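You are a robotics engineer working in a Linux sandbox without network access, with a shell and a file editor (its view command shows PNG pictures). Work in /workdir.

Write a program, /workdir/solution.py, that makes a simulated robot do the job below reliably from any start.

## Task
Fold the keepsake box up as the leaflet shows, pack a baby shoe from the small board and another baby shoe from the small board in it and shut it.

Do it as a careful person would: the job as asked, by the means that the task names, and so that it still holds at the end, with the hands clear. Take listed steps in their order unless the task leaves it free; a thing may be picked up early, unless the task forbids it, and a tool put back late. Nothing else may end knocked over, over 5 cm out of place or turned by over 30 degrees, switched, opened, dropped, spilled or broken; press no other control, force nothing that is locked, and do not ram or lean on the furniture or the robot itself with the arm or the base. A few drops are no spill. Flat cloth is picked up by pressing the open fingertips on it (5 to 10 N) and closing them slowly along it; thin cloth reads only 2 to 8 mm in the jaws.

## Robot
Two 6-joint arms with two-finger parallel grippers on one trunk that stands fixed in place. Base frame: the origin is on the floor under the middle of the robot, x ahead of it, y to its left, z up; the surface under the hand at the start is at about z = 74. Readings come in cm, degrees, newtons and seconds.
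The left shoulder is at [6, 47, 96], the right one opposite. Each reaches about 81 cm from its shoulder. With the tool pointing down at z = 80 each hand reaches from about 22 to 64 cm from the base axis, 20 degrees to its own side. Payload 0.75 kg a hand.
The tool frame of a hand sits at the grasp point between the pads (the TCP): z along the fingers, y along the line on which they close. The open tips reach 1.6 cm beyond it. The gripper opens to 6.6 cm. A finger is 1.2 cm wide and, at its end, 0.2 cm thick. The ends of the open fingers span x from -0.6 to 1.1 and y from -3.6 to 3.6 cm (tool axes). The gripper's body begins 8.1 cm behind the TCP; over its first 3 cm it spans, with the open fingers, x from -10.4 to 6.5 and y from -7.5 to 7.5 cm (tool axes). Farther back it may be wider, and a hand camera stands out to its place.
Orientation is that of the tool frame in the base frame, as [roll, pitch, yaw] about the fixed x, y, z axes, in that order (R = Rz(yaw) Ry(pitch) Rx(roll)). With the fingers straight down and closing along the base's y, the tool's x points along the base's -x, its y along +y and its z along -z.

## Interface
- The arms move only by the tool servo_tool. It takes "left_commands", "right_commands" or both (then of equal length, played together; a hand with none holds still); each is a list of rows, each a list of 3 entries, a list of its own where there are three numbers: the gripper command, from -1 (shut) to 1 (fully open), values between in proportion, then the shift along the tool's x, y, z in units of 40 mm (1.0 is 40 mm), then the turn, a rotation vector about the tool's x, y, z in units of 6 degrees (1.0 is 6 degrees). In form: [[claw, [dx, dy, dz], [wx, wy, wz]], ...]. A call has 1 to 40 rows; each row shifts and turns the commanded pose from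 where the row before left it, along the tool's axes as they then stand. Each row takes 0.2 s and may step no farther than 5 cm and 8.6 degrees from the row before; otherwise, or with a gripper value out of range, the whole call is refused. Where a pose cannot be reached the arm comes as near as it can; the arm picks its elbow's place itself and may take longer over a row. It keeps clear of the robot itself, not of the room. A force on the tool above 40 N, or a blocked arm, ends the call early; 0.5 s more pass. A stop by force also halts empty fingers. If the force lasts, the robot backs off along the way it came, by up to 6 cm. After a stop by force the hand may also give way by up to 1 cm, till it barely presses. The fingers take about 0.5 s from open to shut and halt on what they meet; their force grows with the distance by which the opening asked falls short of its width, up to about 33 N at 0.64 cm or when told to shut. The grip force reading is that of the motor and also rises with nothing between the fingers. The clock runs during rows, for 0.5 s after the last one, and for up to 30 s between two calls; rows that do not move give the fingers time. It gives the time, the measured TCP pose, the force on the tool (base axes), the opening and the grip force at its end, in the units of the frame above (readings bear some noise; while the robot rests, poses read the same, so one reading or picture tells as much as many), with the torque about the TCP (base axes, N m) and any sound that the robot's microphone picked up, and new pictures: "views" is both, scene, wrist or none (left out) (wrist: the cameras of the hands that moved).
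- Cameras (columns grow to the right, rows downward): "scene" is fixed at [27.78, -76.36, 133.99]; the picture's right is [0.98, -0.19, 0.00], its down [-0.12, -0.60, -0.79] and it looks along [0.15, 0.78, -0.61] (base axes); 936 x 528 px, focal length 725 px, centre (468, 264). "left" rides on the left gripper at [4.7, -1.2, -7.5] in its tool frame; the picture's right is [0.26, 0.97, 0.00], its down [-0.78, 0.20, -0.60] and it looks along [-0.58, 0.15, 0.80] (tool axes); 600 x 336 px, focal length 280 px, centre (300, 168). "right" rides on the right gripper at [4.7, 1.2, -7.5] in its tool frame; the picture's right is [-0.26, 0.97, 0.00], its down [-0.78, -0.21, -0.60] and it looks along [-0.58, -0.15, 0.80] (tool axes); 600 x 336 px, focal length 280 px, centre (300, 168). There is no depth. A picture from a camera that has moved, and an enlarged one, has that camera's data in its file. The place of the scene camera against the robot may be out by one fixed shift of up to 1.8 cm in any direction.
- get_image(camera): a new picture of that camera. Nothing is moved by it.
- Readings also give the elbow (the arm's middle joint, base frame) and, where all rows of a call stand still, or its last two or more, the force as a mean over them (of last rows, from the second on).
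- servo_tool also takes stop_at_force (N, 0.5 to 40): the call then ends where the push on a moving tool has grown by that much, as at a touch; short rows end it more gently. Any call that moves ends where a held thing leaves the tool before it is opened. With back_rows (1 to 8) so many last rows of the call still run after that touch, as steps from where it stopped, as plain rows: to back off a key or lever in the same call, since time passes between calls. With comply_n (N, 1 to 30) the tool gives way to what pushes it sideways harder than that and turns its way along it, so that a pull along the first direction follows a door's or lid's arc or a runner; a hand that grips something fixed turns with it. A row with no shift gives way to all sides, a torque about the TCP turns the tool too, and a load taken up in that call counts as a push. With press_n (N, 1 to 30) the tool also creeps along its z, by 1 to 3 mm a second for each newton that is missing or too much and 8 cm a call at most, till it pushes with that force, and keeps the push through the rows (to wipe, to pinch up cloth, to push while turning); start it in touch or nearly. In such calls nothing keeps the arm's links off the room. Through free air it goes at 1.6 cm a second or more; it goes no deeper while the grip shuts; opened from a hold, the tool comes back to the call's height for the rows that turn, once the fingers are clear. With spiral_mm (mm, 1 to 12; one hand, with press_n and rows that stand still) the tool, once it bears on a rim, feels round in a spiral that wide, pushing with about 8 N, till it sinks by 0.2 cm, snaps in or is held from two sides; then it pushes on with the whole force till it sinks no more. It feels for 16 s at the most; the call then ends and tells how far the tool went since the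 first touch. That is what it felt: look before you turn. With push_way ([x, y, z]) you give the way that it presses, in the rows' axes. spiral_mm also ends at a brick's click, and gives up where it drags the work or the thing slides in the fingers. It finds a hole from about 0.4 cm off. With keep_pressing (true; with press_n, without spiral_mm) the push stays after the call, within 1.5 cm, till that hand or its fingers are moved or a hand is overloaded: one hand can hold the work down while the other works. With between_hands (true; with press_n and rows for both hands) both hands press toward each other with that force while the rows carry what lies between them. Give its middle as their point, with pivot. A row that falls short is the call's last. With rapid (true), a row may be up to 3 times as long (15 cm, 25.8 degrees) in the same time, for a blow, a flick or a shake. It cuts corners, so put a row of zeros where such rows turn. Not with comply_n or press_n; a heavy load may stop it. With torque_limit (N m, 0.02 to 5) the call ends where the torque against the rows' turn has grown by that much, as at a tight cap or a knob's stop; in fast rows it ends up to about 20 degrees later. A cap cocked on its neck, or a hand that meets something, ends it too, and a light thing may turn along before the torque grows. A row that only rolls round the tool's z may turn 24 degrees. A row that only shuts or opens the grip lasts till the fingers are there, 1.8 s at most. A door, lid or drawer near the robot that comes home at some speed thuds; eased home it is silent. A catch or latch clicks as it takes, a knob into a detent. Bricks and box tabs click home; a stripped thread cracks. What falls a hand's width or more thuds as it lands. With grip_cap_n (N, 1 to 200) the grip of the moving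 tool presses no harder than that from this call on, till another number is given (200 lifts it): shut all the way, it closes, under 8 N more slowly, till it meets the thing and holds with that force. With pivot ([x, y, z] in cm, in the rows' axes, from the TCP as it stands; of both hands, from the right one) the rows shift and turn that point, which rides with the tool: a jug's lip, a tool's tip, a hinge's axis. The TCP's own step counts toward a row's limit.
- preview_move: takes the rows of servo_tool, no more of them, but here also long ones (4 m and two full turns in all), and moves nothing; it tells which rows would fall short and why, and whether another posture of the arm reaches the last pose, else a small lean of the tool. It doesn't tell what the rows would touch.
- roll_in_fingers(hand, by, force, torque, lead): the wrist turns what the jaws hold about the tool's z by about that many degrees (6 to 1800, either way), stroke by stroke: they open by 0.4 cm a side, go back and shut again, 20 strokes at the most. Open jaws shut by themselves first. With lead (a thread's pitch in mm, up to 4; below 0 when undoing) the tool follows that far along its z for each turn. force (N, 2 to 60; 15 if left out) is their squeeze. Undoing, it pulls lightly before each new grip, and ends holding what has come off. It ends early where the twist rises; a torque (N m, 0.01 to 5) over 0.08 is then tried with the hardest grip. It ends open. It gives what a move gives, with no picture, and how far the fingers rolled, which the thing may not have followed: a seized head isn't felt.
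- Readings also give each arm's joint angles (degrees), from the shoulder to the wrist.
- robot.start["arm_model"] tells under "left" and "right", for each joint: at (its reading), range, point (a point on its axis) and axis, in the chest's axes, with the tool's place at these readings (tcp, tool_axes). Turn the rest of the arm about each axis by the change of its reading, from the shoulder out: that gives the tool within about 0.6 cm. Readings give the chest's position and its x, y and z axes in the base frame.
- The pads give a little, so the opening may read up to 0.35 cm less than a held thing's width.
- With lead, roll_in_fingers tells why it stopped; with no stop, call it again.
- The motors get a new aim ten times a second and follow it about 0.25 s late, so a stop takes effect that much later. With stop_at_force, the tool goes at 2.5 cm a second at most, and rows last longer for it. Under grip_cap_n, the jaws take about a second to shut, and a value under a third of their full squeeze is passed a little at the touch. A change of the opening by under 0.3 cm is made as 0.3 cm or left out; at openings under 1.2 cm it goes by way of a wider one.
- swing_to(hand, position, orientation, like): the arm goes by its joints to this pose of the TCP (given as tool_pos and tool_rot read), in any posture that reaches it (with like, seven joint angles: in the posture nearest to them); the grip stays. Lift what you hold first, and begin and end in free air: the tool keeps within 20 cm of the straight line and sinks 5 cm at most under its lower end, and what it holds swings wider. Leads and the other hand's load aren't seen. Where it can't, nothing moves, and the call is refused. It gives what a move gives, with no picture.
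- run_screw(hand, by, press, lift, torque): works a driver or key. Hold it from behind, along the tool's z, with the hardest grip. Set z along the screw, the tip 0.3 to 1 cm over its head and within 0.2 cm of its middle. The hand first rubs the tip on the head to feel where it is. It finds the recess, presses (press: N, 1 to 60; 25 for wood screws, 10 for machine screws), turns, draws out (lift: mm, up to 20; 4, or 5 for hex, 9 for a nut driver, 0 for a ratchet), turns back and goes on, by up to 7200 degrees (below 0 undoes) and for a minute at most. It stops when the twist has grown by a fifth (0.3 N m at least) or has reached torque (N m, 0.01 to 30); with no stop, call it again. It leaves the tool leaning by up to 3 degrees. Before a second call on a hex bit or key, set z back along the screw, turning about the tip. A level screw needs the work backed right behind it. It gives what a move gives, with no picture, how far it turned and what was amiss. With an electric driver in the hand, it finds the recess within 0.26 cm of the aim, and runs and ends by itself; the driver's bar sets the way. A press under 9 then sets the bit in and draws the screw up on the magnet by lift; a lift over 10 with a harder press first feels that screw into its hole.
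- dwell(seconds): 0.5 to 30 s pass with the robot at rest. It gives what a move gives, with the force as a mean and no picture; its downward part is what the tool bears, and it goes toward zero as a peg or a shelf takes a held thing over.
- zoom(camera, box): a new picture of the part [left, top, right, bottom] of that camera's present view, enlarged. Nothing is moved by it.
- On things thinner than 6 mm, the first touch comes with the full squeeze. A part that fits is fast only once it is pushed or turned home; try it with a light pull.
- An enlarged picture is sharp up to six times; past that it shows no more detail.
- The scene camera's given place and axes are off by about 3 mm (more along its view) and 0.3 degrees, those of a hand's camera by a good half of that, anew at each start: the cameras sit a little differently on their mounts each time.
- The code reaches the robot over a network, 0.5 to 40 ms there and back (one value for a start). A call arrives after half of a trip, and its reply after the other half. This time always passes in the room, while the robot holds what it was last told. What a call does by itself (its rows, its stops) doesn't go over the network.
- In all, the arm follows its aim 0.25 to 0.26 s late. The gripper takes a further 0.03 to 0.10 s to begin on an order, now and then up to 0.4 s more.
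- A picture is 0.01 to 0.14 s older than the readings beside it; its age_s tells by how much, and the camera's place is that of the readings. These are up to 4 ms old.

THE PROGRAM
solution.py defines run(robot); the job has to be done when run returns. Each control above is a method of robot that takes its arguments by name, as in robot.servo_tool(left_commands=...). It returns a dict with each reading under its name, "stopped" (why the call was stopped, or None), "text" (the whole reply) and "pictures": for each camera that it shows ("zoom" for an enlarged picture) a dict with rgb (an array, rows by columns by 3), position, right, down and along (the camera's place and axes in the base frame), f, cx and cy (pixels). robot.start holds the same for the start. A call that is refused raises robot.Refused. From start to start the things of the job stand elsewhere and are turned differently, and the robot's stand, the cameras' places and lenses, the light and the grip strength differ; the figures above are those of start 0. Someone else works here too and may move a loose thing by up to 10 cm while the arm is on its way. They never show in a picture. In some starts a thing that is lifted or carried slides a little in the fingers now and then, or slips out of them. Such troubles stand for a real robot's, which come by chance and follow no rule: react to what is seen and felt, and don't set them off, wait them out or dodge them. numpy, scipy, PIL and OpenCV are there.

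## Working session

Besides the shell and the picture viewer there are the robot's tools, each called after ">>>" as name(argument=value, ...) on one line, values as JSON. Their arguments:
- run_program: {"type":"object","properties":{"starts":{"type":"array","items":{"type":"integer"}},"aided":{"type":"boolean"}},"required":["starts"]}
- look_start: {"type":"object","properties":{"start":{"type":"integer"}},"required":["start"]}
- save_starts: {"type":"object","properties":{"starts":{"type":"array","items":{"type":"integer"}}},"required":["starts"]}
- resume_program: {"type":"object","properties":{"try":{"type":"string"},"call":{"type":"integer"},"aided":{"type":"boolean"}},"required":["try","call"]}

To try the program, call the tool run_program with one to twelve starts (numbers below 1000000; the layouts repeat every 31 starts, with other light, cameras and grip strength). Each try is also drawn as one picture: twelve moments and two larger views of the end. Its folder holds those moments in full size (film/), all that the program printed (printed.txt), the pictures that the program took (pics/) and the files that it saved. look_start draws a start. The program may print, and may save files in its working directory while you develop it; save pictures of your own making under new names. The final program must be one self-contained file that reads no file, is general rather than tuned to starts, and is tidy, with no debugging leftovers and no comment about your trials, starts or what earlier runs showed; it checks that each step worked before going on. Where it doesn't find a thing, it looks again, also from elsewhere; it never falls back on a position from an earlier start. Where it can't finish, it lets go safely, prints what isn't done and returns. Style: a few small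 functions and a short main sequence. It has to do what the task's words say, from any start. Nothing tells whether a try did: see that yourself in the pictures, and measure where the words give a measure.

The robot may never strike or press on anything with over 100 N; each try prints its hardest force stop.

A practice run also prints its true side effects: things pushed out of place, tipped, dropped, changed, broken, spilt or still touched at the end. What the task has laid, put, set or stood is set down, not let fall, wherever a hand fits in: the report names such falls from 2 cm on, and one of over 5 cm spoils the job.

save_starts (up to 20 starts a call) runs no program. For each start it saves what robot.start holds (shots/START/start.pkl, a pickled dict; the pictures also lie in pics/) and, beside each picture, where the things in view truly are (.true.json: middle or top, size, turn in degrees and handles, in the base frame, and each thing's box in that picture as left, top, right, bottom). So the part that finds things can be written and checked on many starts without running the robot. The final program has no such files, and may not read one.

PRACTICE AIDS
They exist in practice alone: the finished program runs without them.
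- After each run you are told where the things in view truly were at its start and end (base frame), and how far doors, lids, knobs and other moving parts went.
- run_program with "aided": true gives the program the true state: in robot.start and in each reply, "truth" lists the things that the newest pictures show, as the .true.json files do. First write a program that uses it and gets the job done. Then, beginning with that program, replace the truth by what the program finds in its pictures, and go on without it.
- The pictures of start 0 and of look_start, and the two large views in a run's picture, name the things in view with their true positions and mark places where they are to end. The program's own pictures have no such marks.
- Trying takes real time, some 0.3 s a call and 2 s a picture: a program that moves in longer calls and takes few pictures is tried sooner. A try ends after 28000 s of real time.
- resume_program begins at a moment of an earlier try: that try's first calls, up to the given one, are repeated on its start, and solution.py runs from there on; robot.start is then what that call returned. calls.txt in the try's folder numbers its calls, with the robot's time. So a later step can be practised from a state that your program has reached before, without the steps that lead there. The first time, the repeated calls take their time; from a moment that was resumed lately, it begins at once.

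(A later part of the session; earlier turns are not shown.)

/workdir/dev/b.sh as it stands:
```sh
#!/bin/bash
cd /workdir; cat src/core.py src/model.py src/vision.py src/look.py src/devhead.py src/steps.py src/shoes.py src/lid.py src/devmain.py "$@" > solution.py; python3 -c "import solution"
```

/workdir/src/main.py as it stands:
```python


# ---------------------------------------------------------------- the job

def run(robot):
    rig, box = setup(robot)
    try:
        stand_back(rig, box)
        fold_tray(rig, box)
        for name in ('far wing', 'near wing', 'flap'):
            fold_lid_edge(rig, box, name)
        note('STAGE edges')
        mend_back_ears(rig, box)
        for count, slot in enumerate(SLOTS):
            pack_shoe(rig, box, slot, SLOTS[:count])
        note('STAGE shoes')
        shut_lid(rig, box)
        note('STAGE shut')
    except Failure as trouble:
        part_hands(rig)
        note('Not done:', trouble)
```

```bash
cd /workdir; for s in 4 8 11 35; do echo == $s; grep -E "floor|around|grip|REL|STOP" runs/076_start$s/log.txt | sed -e 's/F\[[^]]*\]//' | cut -c1-120 | awk '{printf "%s%s", $0, (/REL down/?"\n":" || ")}' | sed -e 's/\[4[0-9.]*, -[0-9.]*, -[0-9.]*\]//g' -e 's/#[0-9]* //g' -e 's/([^)]*)//g'; done
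```

```text
== 4
floor [ 4.5 32.3  0. ]  w5.47   || around [ 4.7 32.2  0.5]  w5.47   || grip [ 4.9 32.2  0.7]  w3.66   || REL grip [ 0.2 -0.2 -1.5]  3.66 32.3 || REL side [ 0.2 -0.3 -1.5]  3.66 32.7 || REL down [ 0.2 -0.2 -1.5]  3.66 32.4
floor [-8.5 38.1  0.1]  w5.46   || around [-8.  38.   0.7]  w5.46   || grip [-8.  37.9  0.8]  w3.76   || REL grip [ 0.2 -0.3 -1.4]  3.76 32.4 || REL side [ 0.2 -0.4 -1.3]  3.74 32.7 || REL down [ 0.2 -0.3 -1.4]  3.74 32.4
floor [ 4.5 32.8  0.1]  w5.47   || around [ 4.7 32.7  0.6]  w5.48   || grip [ 4.9 32.7  0.7]  w3.67   || REL grip [ 0.2 -0.3 -1.5]  3.67 33.1 || REL side [ 0.3 -0.3 -1.4]  3.66 32.9 || REL down [ 0.2 -0.3 -1.6]  3.66 32.8
floor [-8.4 38.   0.1]  w5.44   || around [-8.2 37.9  0.5]  w5.46   || grip [-7.9 37.9  0.6]  w3.71   || REL grip [ 0.3 -0.3 -1.6]  3.71 33.1 || REL side [ 0.4 -0.3 -1.5]  3.71 33.1 || REL down [ 0.2 -0.2 -1.7]  3.71 32.5
floor [ 4.3 33.   0. ]  w5.47   || around [ 4.7 32.9  0.6]  w5.48   || grip [ 4.9 32.9  0.7]  w3.61   || REL grip [ 0.4 -0.2 -1.6]  3.61 32.7 || REL side [ 0.4 -0.3 -1.5]  3.61 32.5 || REL down [ 0.4 -0.2 -1.6]  3.61 32.6
floor [-8.6 38.5  0.1]  w5.51   || around [-8.4 38.5  0.7]  w5.51   || grip [-8.2 38.4  0.8]  w3.73   || REL grip [ 0.3 -0.2 -1.4]  3.73 32.8 || REL side [ 0.2 -0.4 -1.3]  3.73 33.0 || REL down [ 0.3 -0.3 -1.5]  3.72 32.5
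== 8
floor [-2.8 26.5  0.3]  w5.49   || around [-2.8 26.6  0.7]  w5.51   || grip [-2.6 26.4  1. ]  w3.72   || REL grip [-0.1 -0.5 -1.3]  3.72 33.2 || REL side [-0.2 -0.5 -1.2]  3.72 33.3 || REL down [-0.2 -0.5 -1.3]  3.72 32.9
floor [-16.7  28.3   0.3]  w5.47   || around [-16.6  28.4   0.9]  w5.47   || grip [-16.5  28.2   1. ]  w3.67   || REL grip [-0.2 -0.3 -1.2]  3.67 32.1 || REL side [-0.2 -0.3 -1.2]  3.67 32.3 || REL down [-0.3 -0.2 -1.3]  3.67 32.3
floor [-2.6 26.6  0.3]  w5.47   || around [-2.7 26.6  0.8]  w5.47   || grip [-2.4 26.4  1. ]  w3.76   || REL grip [-0.1 -0.5 -1.2]  3.76 32.5 || REL side [-0.2 -0.4 -1.3]  3.76 33.2 || REL down [-0.1 -0.5 -1.3]  3.76 32.7
floor [-16.7  28.2   0.3]  w5.53   || around [-16.5  28.1   0.7]  w5.51   || grip [-16.4  28.    0.9]  w3.69   || REL grip [-0.3 -0.3 -1.3]  3.69 31.9 || REL side [-0.2 -0.3 -1.3]  3.69 32.2 || REL down [-0.2 -0.3 -1.4]  3.69 32.2
floor [-3.1 26.1  0.3]  w5.53   || around [-2.9 26.   0.7]  w5.53   || grip [-2.8 25.9  0.9]  w3.6   || REL grip [-0.6 -0.6 -1.4]  3.6 31.6 || REL side [-0.7 -0.5 -1.3]  3.59 32.0 || REL down [-0.6 -0.5 -1.4]  3.59 32.2
floor [-16.8  27.1   0.3]  w5.49   || around [-16.7  27.    0.8]  w5.49   || grip [-16.6  26.9   1.1]  w3.76   || REL grip [-0.  -0.2 -1.1]  3.76 32.9 || REL side [-0.1 -0.2 -1.1]  3.76 33.7 || REL down [-0.  -0.3 -1.2]  3.76 32.6
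== 11
floor [-1.6 33.3  0.6]  w5.5   || around [-1.6 33.2  1.1]  w5.5   || grip [-1.5 33.3  1.2]  w3.61   || REL grip [-0.3 -0.4 -1. ]  3.61 32.8 || == 35
floor [ 4.2 32.4  0.1]  w5.5   || around [ 4.8 32.3  1. ]  w5.5   || grip [ 4.8 32.2  1.2]  w3.65   || REL grip [ 0.3 -0.3 -1.1]  3.65 20.5 || REL side [ 0.3 -0.3 -1.1]  3.65 20.9 || REL down [ 0.3 -0.3 -1.2]  3.65 21.4
floor [-8.4 37.7  0.1]  w5.42   || around [-8.  37.6  0.6]  w5.45   || grip [-7.9 37.7  0.7]  w3.67   || REL grip [ 0.5 -0.2 -1.5]  3.67 20.8 || REL side [ 0.5 -0.3 -1.4]  3.67 20.8 || REL down [ 0.4 -0.2 -1.6]  3.67 20.3
floor [ 4.1 32.7  0. ]  w5.5   || around [ 4.7 32.6  0.7]  w5.5   || grip [ 4.9 32.6  1. ]  w3.58   || REL grip [ 0.5 -0.2 -1.2]  3.58 20.6 || REL side [ 0.6 -0.2 -1.2]  3.58 20.7 || REL down [ 0.6 -0.3 -1.3]  3.58 20.8
floor [-8.9 38.3  0.2]  w5.42   || around [-8.3 38.3  0.9]  w5.42   || grip [-8.3 38.2  1. ]  w3.7   || REL grip [ 0.4 -0.3 -1.2]  3.7 21.5 || REL side [ 0.4 -0.3 -1.1]  3.67 20.9 || REL down [ 0.4 -0.3 -1.2]  3.67 20.4
floor [ 4.  33.  -0.1]  w5.42   || around [ 4.3 32.9  0.6]  w5.47   || grip [ 4.3 32.9  0.6]  w3.72   || REL grip [ 0.2 -0.2 -1.6]  3.72 20.7 || REL side [ 0.2 -0.3 -1.5]  3.72 21.0 || REL down [ 0.1 -0.2 -1.7]  3.72 21.2
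floor [-9.  38.5  0.1]  w5.5   || around [-8.6 38.3  0.6]  w5.5   || grip [-8.5 38.2  0.8]  w3.67   || REL grip [ 0.5 -0.3 -1.4]  3.67 20.8 || REL side [ 0.5 -0.3 -1.2]  3.65 21.0 || REL down [ 0.5 -0.2 -1.5]  3.65 20.8
```

```bash
cd /workdir; dev/b.sh src/main.py
```

```text
(no output)
```

>>> run_program(starts=[1,2,3,9,11,13,17,18,19,20,21,23], aided=true)

```text
start 1: the program ran to its end; ended at 1391 s after 767 calls; force stops 1, the hardest at 42 N; side effects: shoe board was pushed out of place; picture: runs/077_start1/film.png
truly, at the start (base frame, cm): keepsake box middle [43.9, -6.7, 74.1], turned 173.0 degrees; baby shoe middle [44.6, 27.0, 76.2], turned 78.0 degrees; keepsake box inside top [43.9, -6.9, 74.3], turned 173.0 degrees; baby shoe middle [58.1, 23.3, 76.2], turned 73.0 degrees; keepsake box right side middle [33.1, -5.3, 74.1], turned to -0.0 degrees (shut 90.0, open 0.0); keepsake box right back ear middle [31.8, -16.0, 74.1], turned to 0.0 degrees (shut 90.0, open 0.0); keepsake box right front ear middle [34.5, 5.4, 74.1], turned to -0.0 degrees (shut 90.0, open 0.0); keepsake box back wall middle [42.6, -17.5, 74.1], turned to -0.0 degrees (shut 90.0, open 0.0); keepsake box front wall middle [45.3, 4.2, 74.1], turned to -0.0 degrees (shut 90.0, open 0.0); keepsake box wall top middle [45.7, 7.2, 74.1], turned to -0.0 degrees (shut 90.0, open 0.0); keepsake box inner wall middle [46.1, 10.2, 74.1], turned to -0.0 degrees (shut 90.0, open 0.0); keepsake box left side middle [54.8, -8.1, 74.1], turned to -0.0 degrees (shut 90.0, open 0.0); keepsake box right lid wing middle [31.5, -26.9, 74.1], turned to 0.0 degrees (shut 90.0, open 0.0); small board middle [51.3, 25.1, 74.2], turned 75.0 degrees; keepsake box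 lid middle [41.2, -27.8, 74.1], turned to 0.0 degrees (shut 90.0, open 0.0); keepsake box left back ear middle [53.4, -18.7, 74.1], turned to 0.0 degrees (shut 90.0, open 0.0)
truly, at the end (base frame, cm): keepsake box middle [33.2, 34.2, 74.1], turned -178.0 degrees; baby shoe middle [33.7, 30.8, 76.1], turned 84.0 degrees; baby shoe middle [33.9, 37.1, 76.1], turned 91.0 degrees; keepsake box wall top middle [33.0, 42.0, 79.7], turned to 84.9 degrees (shut 90.0, open 0.0); keepsake box inner wall middle [33.0, 41.6, 77.0], turned to 94.3 degrees (shut 90.0, open 0.0); keepsake box front wall middle [33.0, 42.4, 76.9], turned to 89.5 degrees (shut 90.0, open 0.0); keepsake box right side middle [25.0, 34.0, 76.9], turned to 89.0 degrees (shut 90.0, open 0.0); keepsake box left side middle [41.4, 34.4, 76.9], turned to 89.2 degrees (shut 90.0, open 0.0); keepsake box lid flap middle [33.7, 14.9, 92.4], turned to 53.1 degrees (shut 90.0, open 0.0); keepsake box right lid wing middle [25.9, 19.1, 84.9], turned to 89.7 degrees (shut 90.0, open 0.0); keepsake box right back ear middle [28.1, 26.2, 77.0], turned to 90.3 degrees (shut 90.0, open 0.0); keepsake box left back ear middle [38.7, 26.5, 76.9], turned to 89.2 degrees (shut 90.0, open 0.0); keepsake box lid middle [33.6, 17.6, 83.6], turned to 31.9 degrees (shut 90.0, open 0.0); keepsake box back wall middle [33.5, 23.6, 75.5], turned to 29.5 degrees (shut 90.0, open 0.0); small board middle [54.2, 31.4, 74.2], turned 47.0 degrees
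truly, parts that move: keepsake box right side turns from 90 (shut) to 0 (open) degrees: -0 at the start, -0 to 152.2 on the way, 89 at the end; keepsake box right back ear turns from 90 (shut) to 0 (open) degrees: 0 at the start, -48 to 153 on the way, 90.3 at the end; keepsake box right front ear turns from 90 (shut) to 0 (open) degrees: -0 at the start, -48 to 153.5 on the way, 89.6 at the end; keepsake box back wall turns from 90 (shut) to 0 (open) degrees: -0 at the start, -0.6 to 64.2 on the way, 29.5 at the end; keepsake box front wall turns from 90 (shut) to 0 (open) degrees: -0 at the start, -2.2 to 90.5 on the way, 89.5 at the end; keepsake box wall top turns from 90 (shut) to 0 (open) degrees: -0 at the start, -0 to 97.7 on the way, 84.9 at the end; keepsake box inner wall turns from 90 (shut) to 0 (open) degrees: -0 at the start, -0.1 to 109.3 on the way, 94.3 at the end; keepsake box left side turns from 90 (shut) to 0 (open) degrees: -0 at the start, -0 to 150.3 on the way, 89.2 at the end

start 2: the program ran to its end; ended at 1506 s after 831 calls; force stops 2, the hardest at 48 N; side effects: none; picture: runs/077_start2/film.png
truly, at the start (base frame, cm): keepsake box middle [45.6, -9.7, 74.1], turned -147.0 degrees; baby shoe middle [41.2, 37.3, 76.2], turned 158.0 degrees; keepsake box inside top [45.7, -9.9, 74.3], turned -147.0 degrees; baby shoe middle [36.5, 24.1, 76.2], turned 163.0 degrees; small board middle [38.9, 30.7, 74.2], turned 160.0 degrees; keepsake box right front ear middle [30.6, -6.7, 74.1], turned to -0.0 degrees (shut 90.0, open 0.0); keepsake box right side middle [36.5, -15.7, 74.1], turned to -0.0 degrees (shut 90.0, open 0.0); keepsake box front wall middle [39.7, -0.6, 74.1], turned to -0.0 degrees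 (shut 90.0, open 0.0); keepsake box wall top middle [38.0, 2.0, 74.1], turned to -0.0 degrees (shut 90.0, open 0.0); keepsake box inner wall middle [36.3, 4.6, 74.1], turned to 0.0 degrees (shut 90.0, open 0.0); keepsake box right back ear middle [42.4, -24.7, 74.1], turned to 0.0 degrees (shut 90.0, open 0.0); keepsake box back wall middle [51.6, -18.9, 74.1], turned to -0.0 degrees (shut 90.0, open 0.0); keepsake box left front ear middle [48.9, 5.2, 74.1], turned to -0.0 degrees (shut 90.0, open 0.0); keepsake box left side middle [54.8, -3.8, 74.1], turned to -0.0 degrees (shut 90.0, open 0.0); keepsake box left back ear middle [60.6, -12.8, 74.1], turned to 0.0 degrees (shut 90.0, open 0.0); keepsake box leaflet middle [76.3, 13.4, 87.3], turned -91.0 degrees
truly, at the end (base frame, cm): keepsake box wall top middle [34.9, 4.2, 79.7], turned to 82.0 degrees (shut 90.0, open 0.0); keepsake box front wall middle [34.9, 4.5, 76.9], turned to 89.5 degrees (shut 90.0, open 0.0); keepsake box inner wall middle [34.9, 3.8, 77.0], turned to 97.2 degrees (shut 90.0, open 0.0); small board middle [39.0, 31.2, 74.2], turned 159.0 degrees; keepsake box lid middle [35.0, -4.4, 79.4], turned to 94.1 degrees (shut 90.0, open 0.0); keepsake box right side middle [26.8, -3.8, 76.9], turned to 89.6 degrees (shut 90.0, open 0.0); keepsake box right lid wing middle [27.4, -4.2, 77.3], turned to 92.2 degrees (shut 90.0, open 0.0); keepsake box back wall middle [35.1, -12.0, 76.9], turned to 87.8 degrees (shut 90.0, open 0.0); keepsake box left side middle [43.1, -3.6, 76.9], turned to 89.6 degrees (shut 90.0, open 0.0)
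truly, parts that move: keepsake box right front ear turns from 90 (shut) to 0 (open) degrees: -0 at the start, -51.2 to 153.5 on the way, 89.6 at the end; keepsake box right side turns from 90 (shut) to 0 (open) degrees: -0 at the start, -0 to 152.3 on the way, 89.6 at the end; keepsake box front wall turns from 90 (shut) to 0 (open) degrees: -0 at the start, -3 to 90.5 on the way, 89.5 at the end; keepsake box wall top turns from 90 (shut) to 0 (open) degrees: -0 at the start, -0 to 98 on the way, 82 at the end; keepsake box inner wall turns from 90 (shut) to 0 (open) degrees: 0 at the start, 0 to 109.1 on the way, 97.2 at the end; keepsake box right back ear turns from 90 (shut) to 0 (open) degrees: 0 at the start, -51.1 to 154.1 on the way, 89.5 at the end; keepsake box back wall turns from 90 (shut) to 0 (open) degrees: -0 at the start, -0.6 to 90.4 on the way, 87.8 at the end; keepsake box left front ear turns from 90 (shut) to 0 (open) degrees: -0 at the start, -59.1 to 151.9 on the way, 89.6 at the end

start 3: the program ran to its end; ended at 1327 s after 754 calls; force stops 1, the hardest at 40 N; side effects: none; picture: runs/077_start3/film.png
truly, at the start (base frame, cm): keepsake box middle [32.7, 6.4, 74.1], turned -179.0 degrees; baby shoe middle [50.8, 30.1, 76.2], turned 80.0 degrees; keepsake box inside top [32.7, 6.2, 74.3], turned -179.0 degrees; baby shoe middle [36.9, 32.0, 76.2], turned 85.0 degrees; keepsake box back wall middle [32.9, -4.5, 74.1], turned to -0.0 degrees (shut 90.0, open 0.0); keepsake box left back ear middle [43.8, -4.2, 74.1], turned to 0.0 degrees (shut 90.0, open 0.0); keepsake box left side middle [43.7, 6.6, 74.1], turned to -0.0 degrees (shut 90.0, open 0.0); keepsake box right back ear middle [22.0,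 -4.5, 74.1], turned to 0.0 degrees (shut 90.0, open 0.0); keepsake box lid middle [33.1, -14.9, 74.1], turned to 0.0 degrees (shut 90.0, open 0.0); keepsake box right side middle [21.8, 6.2, 74.1], turned to -0.0 degrees (shut 90.0, open 0.0); keepsake box left lid wing middle [43.0, -15.1, 74.1], turned to 0.0 degrees (shut 90.0, open 0.0); keepsake box right lid wing middle [23.3, -15.4, 74.1], turned to 0.0 degrees (shut 90.0, open 0.0); keepsake box front wall middle [32.6, 17.3, 74.1], turned to -0.0 degrees (shut 90.0, open 0.0); small board middle [43.8, 31.0, 74.2], turned 82.0 degrees; keepsake box left front ear middle [43.5, 17.4, 74.1], turned to -0.0 degrees (shut 90.0, open 0.0); keepsake box wall top middle [32.5, 20.4, 74.1], turned to -0.0 degrees (shut 90.0, open 0.0)
truly, at the end (base frame, cm): keepsake box wall top middle [34.6, 3.4, 79.7], turned to 81.0 degrees (shut 90.0, open 0.0); keepsake box front wall middle [34.6, 3.7, 76.9], turned to 89.6 degrees (shut 90.0, open 0.0); keepsake box inner wall middle [34.6, 3.0, 77.0], turned to 98.1 degrees (shut 90.0, open 0.0); keepsake box lid flap middle [34.6, 2.6, 77.1], turned to 86.7 degrees (shut 90.0, open 0.0); small board middle [43.7, 31.1, 74.2], turned 83.0 degrees; keepsake box lid middle [34.5, -5.1, 79.5], turned to 93.1 degrees (shut 90.0, open 0.0); keepsake box right lid wing middle [26.8, -4.8, 77.4], turned to 90.0 degrees (shut 90.0, open 0.0); keepsake box right side middle [26.3, -4.4, 76.9], turned to 89.6 degrees (shut 90.0, open 0.0); keepsake box back wall middle [34.4, -12.7, 76.9], turned to 87.8 degrees (shut 90.0, open 0.0); keepsake box left side middle [42.7, -4.5, 76.9], turned to 89.8 degrees (shut 90.0, open 0.0); keepsake box leaflet middle [67.4, -1.6, 87.3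], turned -71.0 degrees
truly, parts that move: keepsake box back wall turns from 90 (shut) to 0 (open) degrees: -0 at the start, -0.7 to 90.5 on the way, 87.8 at the end; keepsake box left back ear turns from 90 (shut) to 0 (open) degrees: 0 at the start, -60.4 to 152.9 on the way, 89.5 at the end; keepsake box left side turns from 90 (shut) to 0 (open) degrees: -0 at the start, -0 to 155.6 on the way, 89.8 at the end; keepsake box right back ear turns from 90 (shut) to 0 (open) degrees: 0 at the start, -50.2 to 154 on the way, 89.5 at the end; keepsake box lid turns from 90 (shut) to 0 (open) degrees: 0 at the start, -0.2 to 93.1 on the way, 93.1 at the end; keepsake box right side turns from 90 (shut) to 0 (open) degrees: -0 at the start, -0 to 152.9 on the way, 89.6 at the end; keepsake box left lid wing turns from 90 (shut) to 0 (open) degrees: 0 at the start, 0 to 166.2 on the way, 97.6 at the end; keepsake box right lid wing turns from 90 (shut) to 0 (open) degrees: 0 at the start, 0 to 160.3 on the way, 90 at the end

start 9: the program ran to its end; ended at 476 s after 286 calls; force stops 0; side effects: keepsake on the floor; picture: runs/077_start9/film.png
truly, at the start (base frame, cm): keepsake box middle [48.5, -1.2, 74.1], turned -177.0 degrees; baby shoe middle [60.1, 29.0, 76.2], turned -77.0 degrees; keepsake box inside top [48.5, -1.3, 74.3], turned -177.0 degrees; baby shoe middle [46.3, 26.6, 76.2], turned -82.0 degrees; keepsake box inner wall middle [47.5, 15.9, 74.1], turned to -0.0 degrees (shut 90.0, open 0.0); keepsake box right side middle [37.6, -1.8, 74.1], turned to -0.0 degrees (shut 90.0, open 0.0); keepsake box right front ear middle [37.0, 8.9, 74.1], turned to -0.0 degrees (shut 90.0, open 0.0); keepsake box wall top middle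 [47.7, 12.8, 74.1], turned to -0.0 degrees (shut 90.0, open 0.0); small board middle [53.2, 27.8, 74.2], turned -80.0 degrees; keepsake box front wall middle [47.8, 9.7, 74.1], turned to -0.0 degrees (shut 90.0, open 0.0); keepsake box right back ear middle [38.2, -12.5, 74.1], turned to 0.0 degrees (shut 90.0, open 0.0); keepsake box back wall middle [49.1, -12.1, 74.1], turned to -0.0 degrees (shut 90.0, open 0.0); keepsake box left front ear middle [58.7, 10.2, 74.1], turned to -0.0 degrees (shut 90.0, open 0.0); keepsake box right lid wing middle [39.9, -23.4, 74.1], turned to 0.0 degrees (shut 90.0, open 0.0); keepsake box lid middle [49.7, -22.5, 74.1], turned to 0.0 degrees (shut 90.0, open 0.0); keepsake box left side middle [59.4, -0.5, 74.1], turned to -0.0 degrees (shut 90.0, open 0.0)
truly, at the end (base frame, cm): keepsake box middle [32.3, -1.5, 2.8], turned 154.0 degrees; baby shoe middle [60.1, 29.0, 76.2], turned -77.0 degrees; baby shoe middle [46.3, 26.6, 76.2], turned -82.0 degrees; small board middle [53.2, 27.8, 74.2], turned -80.0 degrees; red network plug middle [51.3, -64.6, 75.8], turned 0.0 degrees; black power plug middle [46.5, -69.3, 75.8], turned 0.0 degrees
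truly, parts that move: keepsake box inner wall turns from 90 (shut) to 0 (open) degrees: -0 at the start, -0 to -0 on the way, 0 at the end; keepsake box right side turns from 90 (shut) to 0 (open) degrees: -0 at the start, -0 to 155.7 on the way, 90.8 at the end; keepsake box right front ear turns from 90 (shut) to 0 (open) degrees: -0 at the start, -59.9 to 152.9 on the way, 90.2 at the end; keepsake box wall top turns from 90 (shut) to 0 (open) degrees: -0 at the start, -0 to 0.8 on the way, 0.1 at the end; keepsake box front wall turns from 90 (shut) to 0 (open) degrees: -0 at the start, -0.1 to 0.2 on the way, -0 at the end; keepsake box right back ear turns from 90 (shut) to 0 (open) degrees: 0 at the start, -59.8 to 154.6 on the way, 91.3 at the end; keepsake box back wall turns from 90 (shut) to 0 (open) degrees: -0 at the start, -0.5 to 0.8 on the way, 0 at the end; keepsake box left front ear turns from 90 (shut) to 0 (open) degrees: -0 at the start, -44.4 to 0.1 on the way, -21.5 at the end

start 11: the program ran to its end; ended at 1294 s after 723 calls; force stops 0; side effects: none; picture: runs/077_start11/film.png
truly, at the start (base frame, cm): keepsake box middle [48.2, -8.9, 74.1], turned 170.0 degrees; baby shoe middle [52.5, 24.5, 76.2], turned -88.0 degrees; keepsake box inside top [48.2, -9.1, 74.3], turned 170.0 degrees; baby shoe middle [38.5, 24.7, 76.2], turned -93.0 degrees; small board middle [45.5, 24.7, 74.2], turned -91.0 degrees; keepsake box right side middle [37.4, -7.1, 74.1], turned to -0.0 degrees (shut 90.0, open 0.0); keepsake box right back ear middle [35.6, -17.7, 74.1], turned to 0.0 degrees (shut 90.0, open 0.0); keepsake box right front ear middle [39.3, 3.5, 74.1], turned to -0.0 degrees (shut 90.0, open 0.0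); keepsake box inner wall middle [51.1, 7.9, 74.1], turned to -0.0 degrees (shut 90.0, open 0.0); keepsake box wall top middle [50.5, 4.9, 74.1], turned to -0.0 degrees (shut 90.0, open 0.0); keepsake box right lid wing middle [34.9, -28.6, 74.1], turned to 0.0 degrees (shut 90.0, open 0.0); keepsake box back wall middle [46.3, -19.7, 74.1], turned to -0.0 degrees (shut 90.0, open 0.0); keepsake box front wall middle [50.0, 1.9, 74.1], turned to -0.0 degrees (shut 90.0, open 0.0); keepsake box lid middle [44.6, -29.9, 74.1], turned to 0.0 degrees (shut 90.0, open 0.0)
truly, at the end (base frame, cm): keepsake box wall top middle [34.5, 4.0, 79.7], turned to 81.3 degrees (shut 90.0, open 0.0); keepsake box front wall middle [34.5, 4.4, 76.9], turned to 89.6 degrees (shut 90.0, open 0.0); keepsake box inner wall middle [34.5, 3.7, 77.0], turned to 97.9 degrees (shut 90.0, open 0.0); small board middle [45.7, 24.2, 74.2], turned -91.0 degrees; keepsake box lid middle [34.5, -4.5, 79.4], turned to 94.1 degrees (shut 90.0, open 0.0); keepsake box right side middle [26.3, -3.8, 76.9], turned to 89.7 degrees (shut 90.0, open 0.0); keepsake box right lid wing middle [26.8, -4.2, 77.3], turned to 91.2 degrees (shut 90.0, open 0.0); keepsake box back wall middle [34.4, -12.1, 76.9], turned to 87.8 degrees (shut 90.0, open 0.0); keepsake box left side middle [42.6, -3.9, 76.9], turned to 89.8 degrees (shut 90.0, open 0.0)
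truly, parts that move: keepsake box right side turns from 90 (shut) to 0 (open) degrees: -0 at the start, -0 to 154 on the way, 89.7 at the end; keepsake box right back ear turns from 90 (shut) to 0 (open) degrees: 0 at the start, -54.9 to 152.4 on the way, 89.5 at the end; keepsake box right front ear turns from 90 (shut) to 0 (open) degrees: -0 at the start, -55 to 154.1 on the way, 89.6 at the end; keepsake box inner wall turns from 90 (shut) to 0 (open) degrees: -0 at the start, -0 to 109.3 on the way, 97.9 at the end; keepsake box wall top turns from 90 (shut) to 0 (open) degrees: -0 at the start, -0 to 97.9 on the way, 81.3 at the end; keepsake box right lid wing turns from 90 (shut) to 0 (open) degrees: 0 at the start, 0 to 162 on the way, 91.2 at the end; keepsake box back wall turns from 90 (shut) to 0 (open) degrees: -0 at the start, -1.1 to 90.4 on the way, 87.8 at the end; keepsake box front wall turns from 90 (shut) to 0 (open) degrees: -0 at the start, -2.1 to 90.5 on the way, 89.6 at the end

start 13: the program ran to its end; ended at 1323 s after 750 calls; force stops 0; side effects: none; picture: runs/077_start13/film.png
truly, at the start (base frame, cm): keepsake box middle [42.4, -11.6, 74.1], turned 144.0 degrees; baby shoe middle [32.0, 22.4, 76.2], turned -82.0 degrees; keepsake box inside top [42.3, -11.7, 74.3], turned 144.0 degrees; baby shoe middle [45.8, 24.8, 76.2], turned -77.0 degrees; keepsake box right side middle [33.5, -5.2, 74.1], turned to -0.0 degrees (shut 90.0, open 0.0); small board middle [38.9, 23.7, 74.2], turned -80.0 degrees; keepsake box right back ear middle [27.2, -13.9, 74.1], turned to 0.0 degrees (shut 90.0, open 0.0); keepsake box right front ear middle [39.9, 3.5, 74.1], turned to -0.0 degrees (shut 90.0, open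 0.0); keepsake box back wall middle [36.0, -20.4, 74.1], turned to -0.0 degrees (shut 90.0, open 0.0); keepsake box right lid wing middle [21.7, -23.3, 74.1], turned to 0.0 degrees (shut 90.0, open 0.0); keepsake box front wall middle [48.8, -2.7, 74.1], turned to -0.0 degrees (shut 90.0, open 0.0); keepsake box wall top middle [50.6, -0.3, 74.1], turned to -0.0 degrees (shut 90.0, open 0.0); keepsake box lid middle [29.8, -28.8, 74.1], turned to 0.0 degrees (shut 90.0, open 0.0); keepsake box inner wall middle [52.4, 2.2, 74.1], turned to -0.0 degrees (shut 90.0, open 0.0); keepsake box left side middle [51.2, -18.0, 74.1], turned to -0.0 degrees (shut 90.0, open 0.0); keepsake box left back ear middle [44.9, -26.7, 74.1], turned to 0.0 degrees (shut 90.0, open 0.0)
truly, at the end (base frame, cm): keepsake box wall top middle [35.4, 3.1, 79.7], turned to 81.2 degrees (shut 90.0, open 0.0); small board middle [39.0, 23.0, 74.2], turned -80.0 degrees; keepsake box front wall middle [35.4, 3.4, 76.9], turned to 89.6 degrees (shut 90.0, open 0.0); keepsake box inner wall middle [35.4, 2.7, 77.0], turned to 98.0 degrees (shut 90.0, open 0.0); keepsake box lid middle [35.2, -5.5, 79.4], turned to 94.0 degrees (shut 90.0, open 0.0); keepsake box right side middle [27.1, -4.6, 76.9], turned to 89.6 degrees (shut 90.0, open 0.0); keepsake box right lid wing middle [27.6, -5.1, 77.3], turned to 90.5 degrees (shut 90.0, open 0.0); keepsake box back wall middle [35.1, -13.0, 76.9], turned to 87.9 degrees (shut 90.0, open 0.0); keepsake box left side middle [43.4, -4.9, 76.9], turned to 89.7 degrees (shut 90.0, open 0.0); red network plug middle [41.3, -64.6, 75.8], turned 0.0 degrees
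truly, parts that move: keepsake box right side turns from 90 (shut) to 0 (open) degrees: -0 at the start, -0.1 to 150.3 on the way, 89.6 at the end; keepsake box right back ear turns from 90 (shut) to 0 (open) degrees: 0 at the start, -43.5 to 154.2 on the way, 89.5 at the end; keepsake box right front ear turns from 90 (shut) to 0 (open) degrees: -0 at the start, -43.5 to 153.9 on the way, 89.6 at the end; keepsake box back wall turns from 90 (shut) to 0 (open) degrees: -0 at the start, -0.6 to 90.4 on the way, 87.9 at the end; keepsake box right lid wing turns from 90 (shut) to 0 (open) degrees: 0 at the start, 0 to 159.1 on the way, 90.5 at the end; keepsake box front wall turns from 90 (shut) to 0 (open) degrees: -0 at the start, -3 to 90.5 on the way, 89.6 at the end; keepsake box wall top turns from 90 (shut) to 0 (open) degrees: -0 at the start, -0.1 to 98 on the way, 81.2 at the end; keepsake box lid turns from 90 (shut) to 0 (open) degrees: 0 at the start, -0.5 to 94 on the way, 94 at the end

start 17: the program ran to its end; ended at 1352 s after 778 calls; force stops 0; side effects: none; picture: runs/077_start17/film.png
truly, at the start (base frame, cm): keepsake box middle [42.4, -3.6, 74.1], turned -158.0 degrees; baby shoe middle [50.1, 26.9, 76.2], turned -77.0 degrees; keepsake box inside top [42.4, -3.8, 74.3], turned -158.0 degrees; baby shoe middle [36.3, 24.5, 76.2], turned -82.0 degrees; keepsake box right side middle [32.2, -7.6, 74.1], turned to -0.0 degrees (shut 90.0, open 0.0); keepsake box right back ear middle [36.2, -17.6, 74.1], turned to 0.0 degrees (shut 90.0, open 0.0); keepsake box right front ear middle [28.3, 2.4, 74.1], turned to -0.0 degrees (shut 90.0, open 0.0); keepsake box back wall middle [46.4, -13.7, 74.1], turned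 to -0.0 degrees (shut 90.0, open 0.0); keepsake box front wall middle [38.3, 6.6, 74.1], turned to -0.0 degrees (shut 90.0, open 0.0); keepsake box wall top middle [37.2, 9.4, 74.1], turned to -0.0 degrees (shut 90.0, open 0.0); keepsake box inner wall middle [36.1, 12.3, 74.1], turned to -0.0 degrees (shut 90.0, open 0.0); keepsake box left side middle [52.5, 0.4, 74.1], turned to -0.0 degrees (shut 90.0, open 0.0); small board middle [43.2, 25.8, 74.2], turned -80.0 degrees; keepsake box right lid wing middle [41.2, -27.3, 74.1], turned to 0.0 degrees (shut 90.0, open 0.0); keepsake box left back ear middle [56.5, -9.6, 74.1], turned to 0.0 degrees (shut 90.0, open 0.0); keepsake box left front ear middle [48.5, 10.4, 74.1], turned to -0.0 degrees (shut 90.0, open 0.0)
truly, at the end (base frame, cm): keepsake box wall top middle [34.4, 3.7, 79.7], turned to 80.8 degrees (shut 90.0, open 0.0); keepsake box front wall middle [34.4, 4.1, 76.9], turned to 89.6 degrees (shut 90.0, open 0.0); keepsake box inner wall middle [34.4, 3.3, 77.0], turned to 98.3 degrees (shut 90.0, open 0.0); small board middle [43.3, 25.2, 74.2], turned -81.0 degrees; keepsake box lid middle [34.5, -4.8, 79.3], turned to 94.5 degrees (shut 90.0, open 0.0); keepsake box right side middle [26.3, -4.1, 76.9], turned to 89.7 degrees (shut 90.0, open 0.0); keepsake box right lid wing middle [26.8, -4.6, 77.2], turned to 91.0 degrees (shut 90.0, open 0.0); keepsake box back wall middle [34.5, -12.4, 76.9], turned to 87.9 degrees (shut 90.0, open 0.0); keepsake box left side middle [42.6, -4.1, 76.9], turned to 89.9 degrees (shut 90.0, open 0.0); red network plug middle [41.3, -64.6, 75.8], turned 0.0 degrees; black power plug middle [36.5, -69.3, 75.8], turned 0.0 degrees
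truly, parts that move: keepsake box right side turns from 90 (shut) to 0 (open) degrees: -0 at the start, -0 to 152.5 on the way, 89.7 at the end; keepsake box right back ear turns from 90 (shut) to 0 (open) degrees: 0 at the start, -50.4 to 153.8 on the way, 89.5 at the end; keepsake box right front ear turns from 90 (shut) to 0 (open) degrees: -0 at the start, -50.5 to 153.6 on the way, 89.6 at the end; keepsake box back wall turns from 90 (shut) to 0 (open) degrees: -0 at the start, -0.8 to 90.4 on the way, 87.9 at the end; keepsake box front wall turns from 90 (shut) to 0 (open) degrees: -0 at the start, -1 to 90.5 on the way, 89.6 at the end; keepsake box wall top turns from 90 (shut) to 0 (open) degrees: -0 at the start, -0.1 to 98.1 on the way, 80.8 at the end; keepsake box inner wall turns from 90 (shut) to 0 (open) degrees: -0 at the start, -0 to 109.5 on the way, 98.3 at the end; keepsake box left side turns from 90 (shut) to 0 (open) degrees: -0 at the start, -0 to 154.7 on the way, 89.9 at the end

start 18: the program ran to its end; ended at 1387 s after 777 calls; force stops 0; side effects: none; picture: runs/077_start18/film.png
truly, at the start (base frame, cm): keepsake box middle [40.1, -0.9, 74.1], turned -176.0 degrees; baby shoe middle [38.7, 29.8, 76.2], turned 74.0 degrees; keepsake box inside top [40.1, -1.1, 74.3], turned -176.0 degrees; baby shoe middle [52.0, 25.2, 76.2], turned 69.0 degrees; keepsake box right side middle [29.2, -1.8, 74.1], turned to -0.0 degrees (shut 90.0, open 0.0); keepsake box right back ear middle [30.1, -12.5, 74.1], turned to 0.0 degrees (shut 90.0, open 0.0); keepsake box back wall middle [41.0, -11.8, 74.1], turned to -0.0 degrees (shut 90.0, open 0.0); small board middle [45.3, 27.5, 74.2], turned 71.0 degrees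; keepsake box inner wall middle [38.8, 16.1, 74.1], turned to -0.0 degrees (shut 90.0, open 0.0); keepsake box right front ear middle [28.4, 8.9, 74.1], turned to -0.0 degrees (shut 90.0, open 0.0); keepsake box front wall middle [39.3, 10.0, 74.1], turned to -0.0 degrees (shut 90.0, open 0.0); keepsake box right lid wing middle [32.0, -23.3, 74.1], turned to 0.0 degrees (shut 90.0, open 0.0); keepsake box wall top middle [39.0, 13.0, 74.1], turned to -0.0 degrees (shut 90.0, open 0.0); keepsake box lid middle [41.8, -22.2, 74.1], turned to 0.0 degrees (shut 90.0, open 0.0); keepsake box left side middle [51.0, -0.1, 74.1], turned to -0.0 degrees (shut 90.0, open 0.0); keepsake box left back ear middle [51.8, -10.8, 74.1], turned to 0.0 degrees (shut 90.0, open 0.0)
truly, at the end (base frame, cm): keepsake box wall top middle [34.4, 2.8, 79.7], turned to 81.9 degrees (shut 90.0, open 0.0); keepsake box front wall middle [34.4, 3.2, 76.9], turned to 89.5 degrees (shut 90.0, open 0.0); keepsake box inner wall middle [34.4, 2.5, 77.0], turned to 97.3 degrees (shut 90.0, open 0.0); keepsake box lid flap middle [34.4, 2.0, 76.7], turned to 85.2 degrees (shut 90.0, open 0.0); small board middle [45.4, 27.7, 74.2], turned 71.0 degrees; keepsake box lid middle [34.3, -5.7, 79.3], turned to 94.6 degrees (shut 90.0, open 0.0); keepsake box right side middle [26.1, -5.0, 76.9], turned to 89.7 degrees (shut 90.0, open 0.0); keepsake box right lid wing middle [26.7, -5.4, 77.2], turned to 91.5 degrees (shut 90.0, open 0.0); keepsake box back wall middle [34.2, -13.3, 76.9], turned to 87.9 degrees (shut 90.0, open 0.0); keepsake box left side middle [42.5, -5.1, 76.9], turned to 89.7 degrees (shut 90.0, open 0.0); red network plug middle [41.3, -64.6, 75.8], turned 0.0 degrees
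truly, parts that move: keepsake box right side turns from 90 (shut) to 0 (open) degrees: -0 at the start, -0 to 150.9 on the way, 89.7 at the end; keepsake box right back ear turns from 90 (shut) to 0 (open) degrees: 0 at the start, -44.2 to 153.2 on the way, 89.5 at the end; keepsake box back wall turns from 90 (shut) to 0 (open) degrees: -0 at the start, -1 to 90.4 on the way, 87.9 at the end; keepsake box inner wall turns from 90 (shut) to 0 (open) degrees: -0 at the start, -0 to 109.1 on the way, 97.3 at the end; keepsake box right front ear turns from 90 (shut) to 0 (open) degrees: -0 at the start, -44.2 to 153.8 on the way, 89.6 at the end; keepsake box front wall turns from 90 (shut) to 0 (open) degrees: -0 at the start, -2.2 to 90.5 on the way, 89.5 at the end; keepsake box right lid wing turns from 90 (shut) to 0 (open) degrees: 0 at the start, 0 to 158 on the way, 91.5 at the end; keepsake box wall top turns from 90 (shut) to 0 (open) degrees: -0 at the start, -0 to 98.1 on the way, 81.9 at the end

start 19: the program ran to its end; ended at 1367 s after 769 calls; force stops 0; side effects: none; picture: runs/077_start19/film.png
truly, at the start (base frame, cm): keepsake box middle [48.5, -1.7, 74.1], turned -174.0 degrees; baby shoe middle [53.6, 32.6, 76.2], turned -80.0 degrees; keepsake box inside top [48.5, -1.9, 74.3], turned -174.0 degrees; baby shoe middle [39.7, 31.0, 76.2], turned -85.0 degrees; keepsake box right side middle [37.6, -2.9, 74.1], turned to -0.0 degrees (shut 90.0, open 0.0); keepsake box right front ear middle [36.5, 7.8, 74.1], turned to -0.0 degrees (shut 90.0, open 0.0); keepsake box right back ear middle [38.8, -13.6, 74.1], turned to 0.0 degrees (shut 90.0, open 0.0); small board middle [46.6, 31.8, 74.2], turned -83.0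 degrees; keepsake box front wall middle [47.3, 9.2, 74.1], turned to -0.0 degrees (shut 90.0, open 0.0); keepsake box back wall middle [49.7, -12.5, 74.1], turned to -0.0 degrees (shut 90.0, open 0.0); keepsake box inner wall middle [46.6, 15.3, 74.1], turned to -0.0 degrees (shut 90.0, open 0.0); keepsake box wall top middle [46.9, 12.3, 74.1], turned to -0.0 degrees (shut 90.0, open 0.0); keepsake box right lid wing middle [41.1, -24.3, 74.1], turned to 0.0 degrees (shut 90.0, open 0.0); keepsake box lid middle [50.8, -22.9, 74.1], turned to 0.0 degrees (shut 90.0, open 0.0); keepsake box left side middle [59.3, -0.5, 74.1], turned to -0.0 degrees (shut 90.0, open 0.0); keepsake box left front ear middle [58.1, 10.2, 74.1], turned to -0.0 degrees (shut 90.0, open 0.0)
truly, at the end (base frame, cm): keepsake box wall top middle [35.4, 3.9, 79.7], turned to 84.1 degrees (shut 90.0, open 0.0); keepsake box front wall middle [35.4, 4.3, 76.9], turned to 89.5 degrees (shut 90.0, open 0.0); keepsake box inner wall middle [35.4, 3.6, 77.0], turned to 95.1 degrees (shut 90.0, open 0.0); small board middle [47.0, 31.2, 74.2], turned -84.0 degrees; keepsake box lid middle [35.3, -4.6, 79.4], turned to 94.1 degrees (shut 90.0, open 0.0); keepsake box right side middle [27.2, -3.8, 76.9], turned to 89.7 degrees (shut 90.0, open 0.0); keepsake box right lid wing middle [27.7, -4.2, 77.2], turned to 91.5 degrees (shut 90.0, open 0.0); keepsake box back wall middle [35.2, -12.2, 76.9], turned to 87.9 degrees (shut 90.0, open 0.0); keepsake box left side middle [43.5, -4.0, 76.9], turned to 90.0 degrees (shut 90.0, open 0.0)
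truly, parts that move: keepsake box right side turns from 90 (shut) to 0 (open) degrees: -0 at the start, -0 to 150.9 on the way, 89.7 at the end; keepsake box right front ear turns from 90 (shut) to 0 (open) degrees: -0 at the start, -45.7 to 153.2 on the way, 89.6 at the end; keepsake box right back ear turns from 90 (shut) to 0 (open) degrees: 0 at the start, -45.6 to 153.6 on the way, 89.5 at the end; keepsake box front wall turns from 90 (shut) to 0 (open) degrees: -0 at the start, -2 to 90.5 on the way, 89.5 at the end; keepsake box back wall turns from 90 (shut) to 0 (open) degrees: -0 at the start, -1 to 90.4 on the way, 87.9 at the end; keepsake box inner wall turns from 90 (shut) to 0 (open) degrees: -0 at the start, -0 to 109.3 on the way, 95.1 at the end; keepsake box wall top turns from 90 (shut) to 0 (open) degrees: -0 at the start, -0 to 98.2 on the way, 84.1 at the end; keepsake box right lid wing turns from 90 (shut) to 0 (open) degrees: 0 at the start, 0 to 159.6 on the way, 91.5 at the end

start 20: the program ran to its end; ended at 1319 s after 744 calls; force stops 0; side effects: none; picture: runs/077_start20/film.png
truly, at the start (base frame, cm): keepsake box middle [41.3, -2.0, 74.1], turned 161.0 degrees; baby shoe middle [31.8, 32.0, 76.2], turned -104.0 degrees; keepsake box inside top [41.2, -2.2, 74.3], turned 161.0 degrees; baby shoe middle [45.5, 29.2, 76.2], turned -99.0 degrees; keepsake box right side middle [30.9, 1.4, 74.1], turned to -0.0 degrees (shut 90.0, open 0.0); keepsake box back wall middle [37.8, -12.4, 74.1], turned to -0.0 degrees (shut 90.0, open 0.0); keepsake box right back ear middle [27.5, -8.8, 74.1], turned to 0.0 degrees (shut 90.0, open 0.0); keepsake box front wall middle [44.8, 8.3, 74.1], turned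 to -0.0 degrees (shut 90.0, open 0.0); keepsake box right front ear middle [34.4, 11.6, 74.1], turned to -0.0 degrees (shut 90.0, open 0.0); keepsake box left side middle [51.6, -5.5, 74.1], turned to -0.0 degrees (shut 90.0, open 0.0); keepsake box left back ear middle [48.2, -15.7, 74.1], turned to 0.0 degrees (shut 90.0, open 0.0); keepsake box lid middle [34.5, -22.3, 74.1], turned to 0.0 degrees (shut 90.0, open 0.0); keepsake box right lid wing middle [25.1, -19.4, 74.1], turned to 0.0 degrees (shut 90.0, open 0.0); keepsake box wall top middle [45.7, 11.3, 74.1], turned to -0.0 degrees (shut 90.0, open 0.0); small board middle [38.7, 30.7, 74.2], turned -102.0 degrees; keepsake box left front ear middle [55.0, 4.7, 74.1], turned to -0.0 degrees (shut 90.0, open 0.0)
truly, at the end (base frame, cm): keepsake box wall top middle [36.1, 3.3, 79.7], turned to 82.9 degrees (shut 90.0, open 0.0); keepsake box front wall middle [36.1, 3.7, 76.9], turned to 89.5 degrees (shut 90.0, open 0.0); keepsake box inner wall middle [36.1, 3.0, 77.0], turned to 96.3 degrees (shut 90.0, open 0.0); keepsake box lid flap middle [36.1, 2.5, 76.8], turned to 85.8 degrees (shut 90.0, open 0.0); small board middle [38.7, 30.5, 74.2], turned -102.0 degrees; keepsake box lid middle [36.1, -5.2, 79.4], turned to 94.1 degrees (shut 90.0, open 0.0); keepsake box right side middle [27.9, -4.5, 76.9], turned to 89.6 degrees (shut 90.0, open 0.0); keepsake box right lid wing middle [28.4, -4.9, 77.2], turned to 90.7 degrees (shut 90.0, open 0.0); red network plug middle [41.3, -59.6, 75.8], turned 0.0 degrees; keepsake box back wall middle [36.0, -12.8, 76.9], turned to 87.9 degrees (shut 90.0, open 0.0); keepsake box left side middle [44.2, -4.6, 76.9], turned to 90.2 degrees (shut 90.0, open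 0.0); black power plug middle [36.5, -64.3, 75.8], turned 0.0 degrees; keepsake box leaflet middle [70.5, 10.6, 87.3], turned -82.0 degrees
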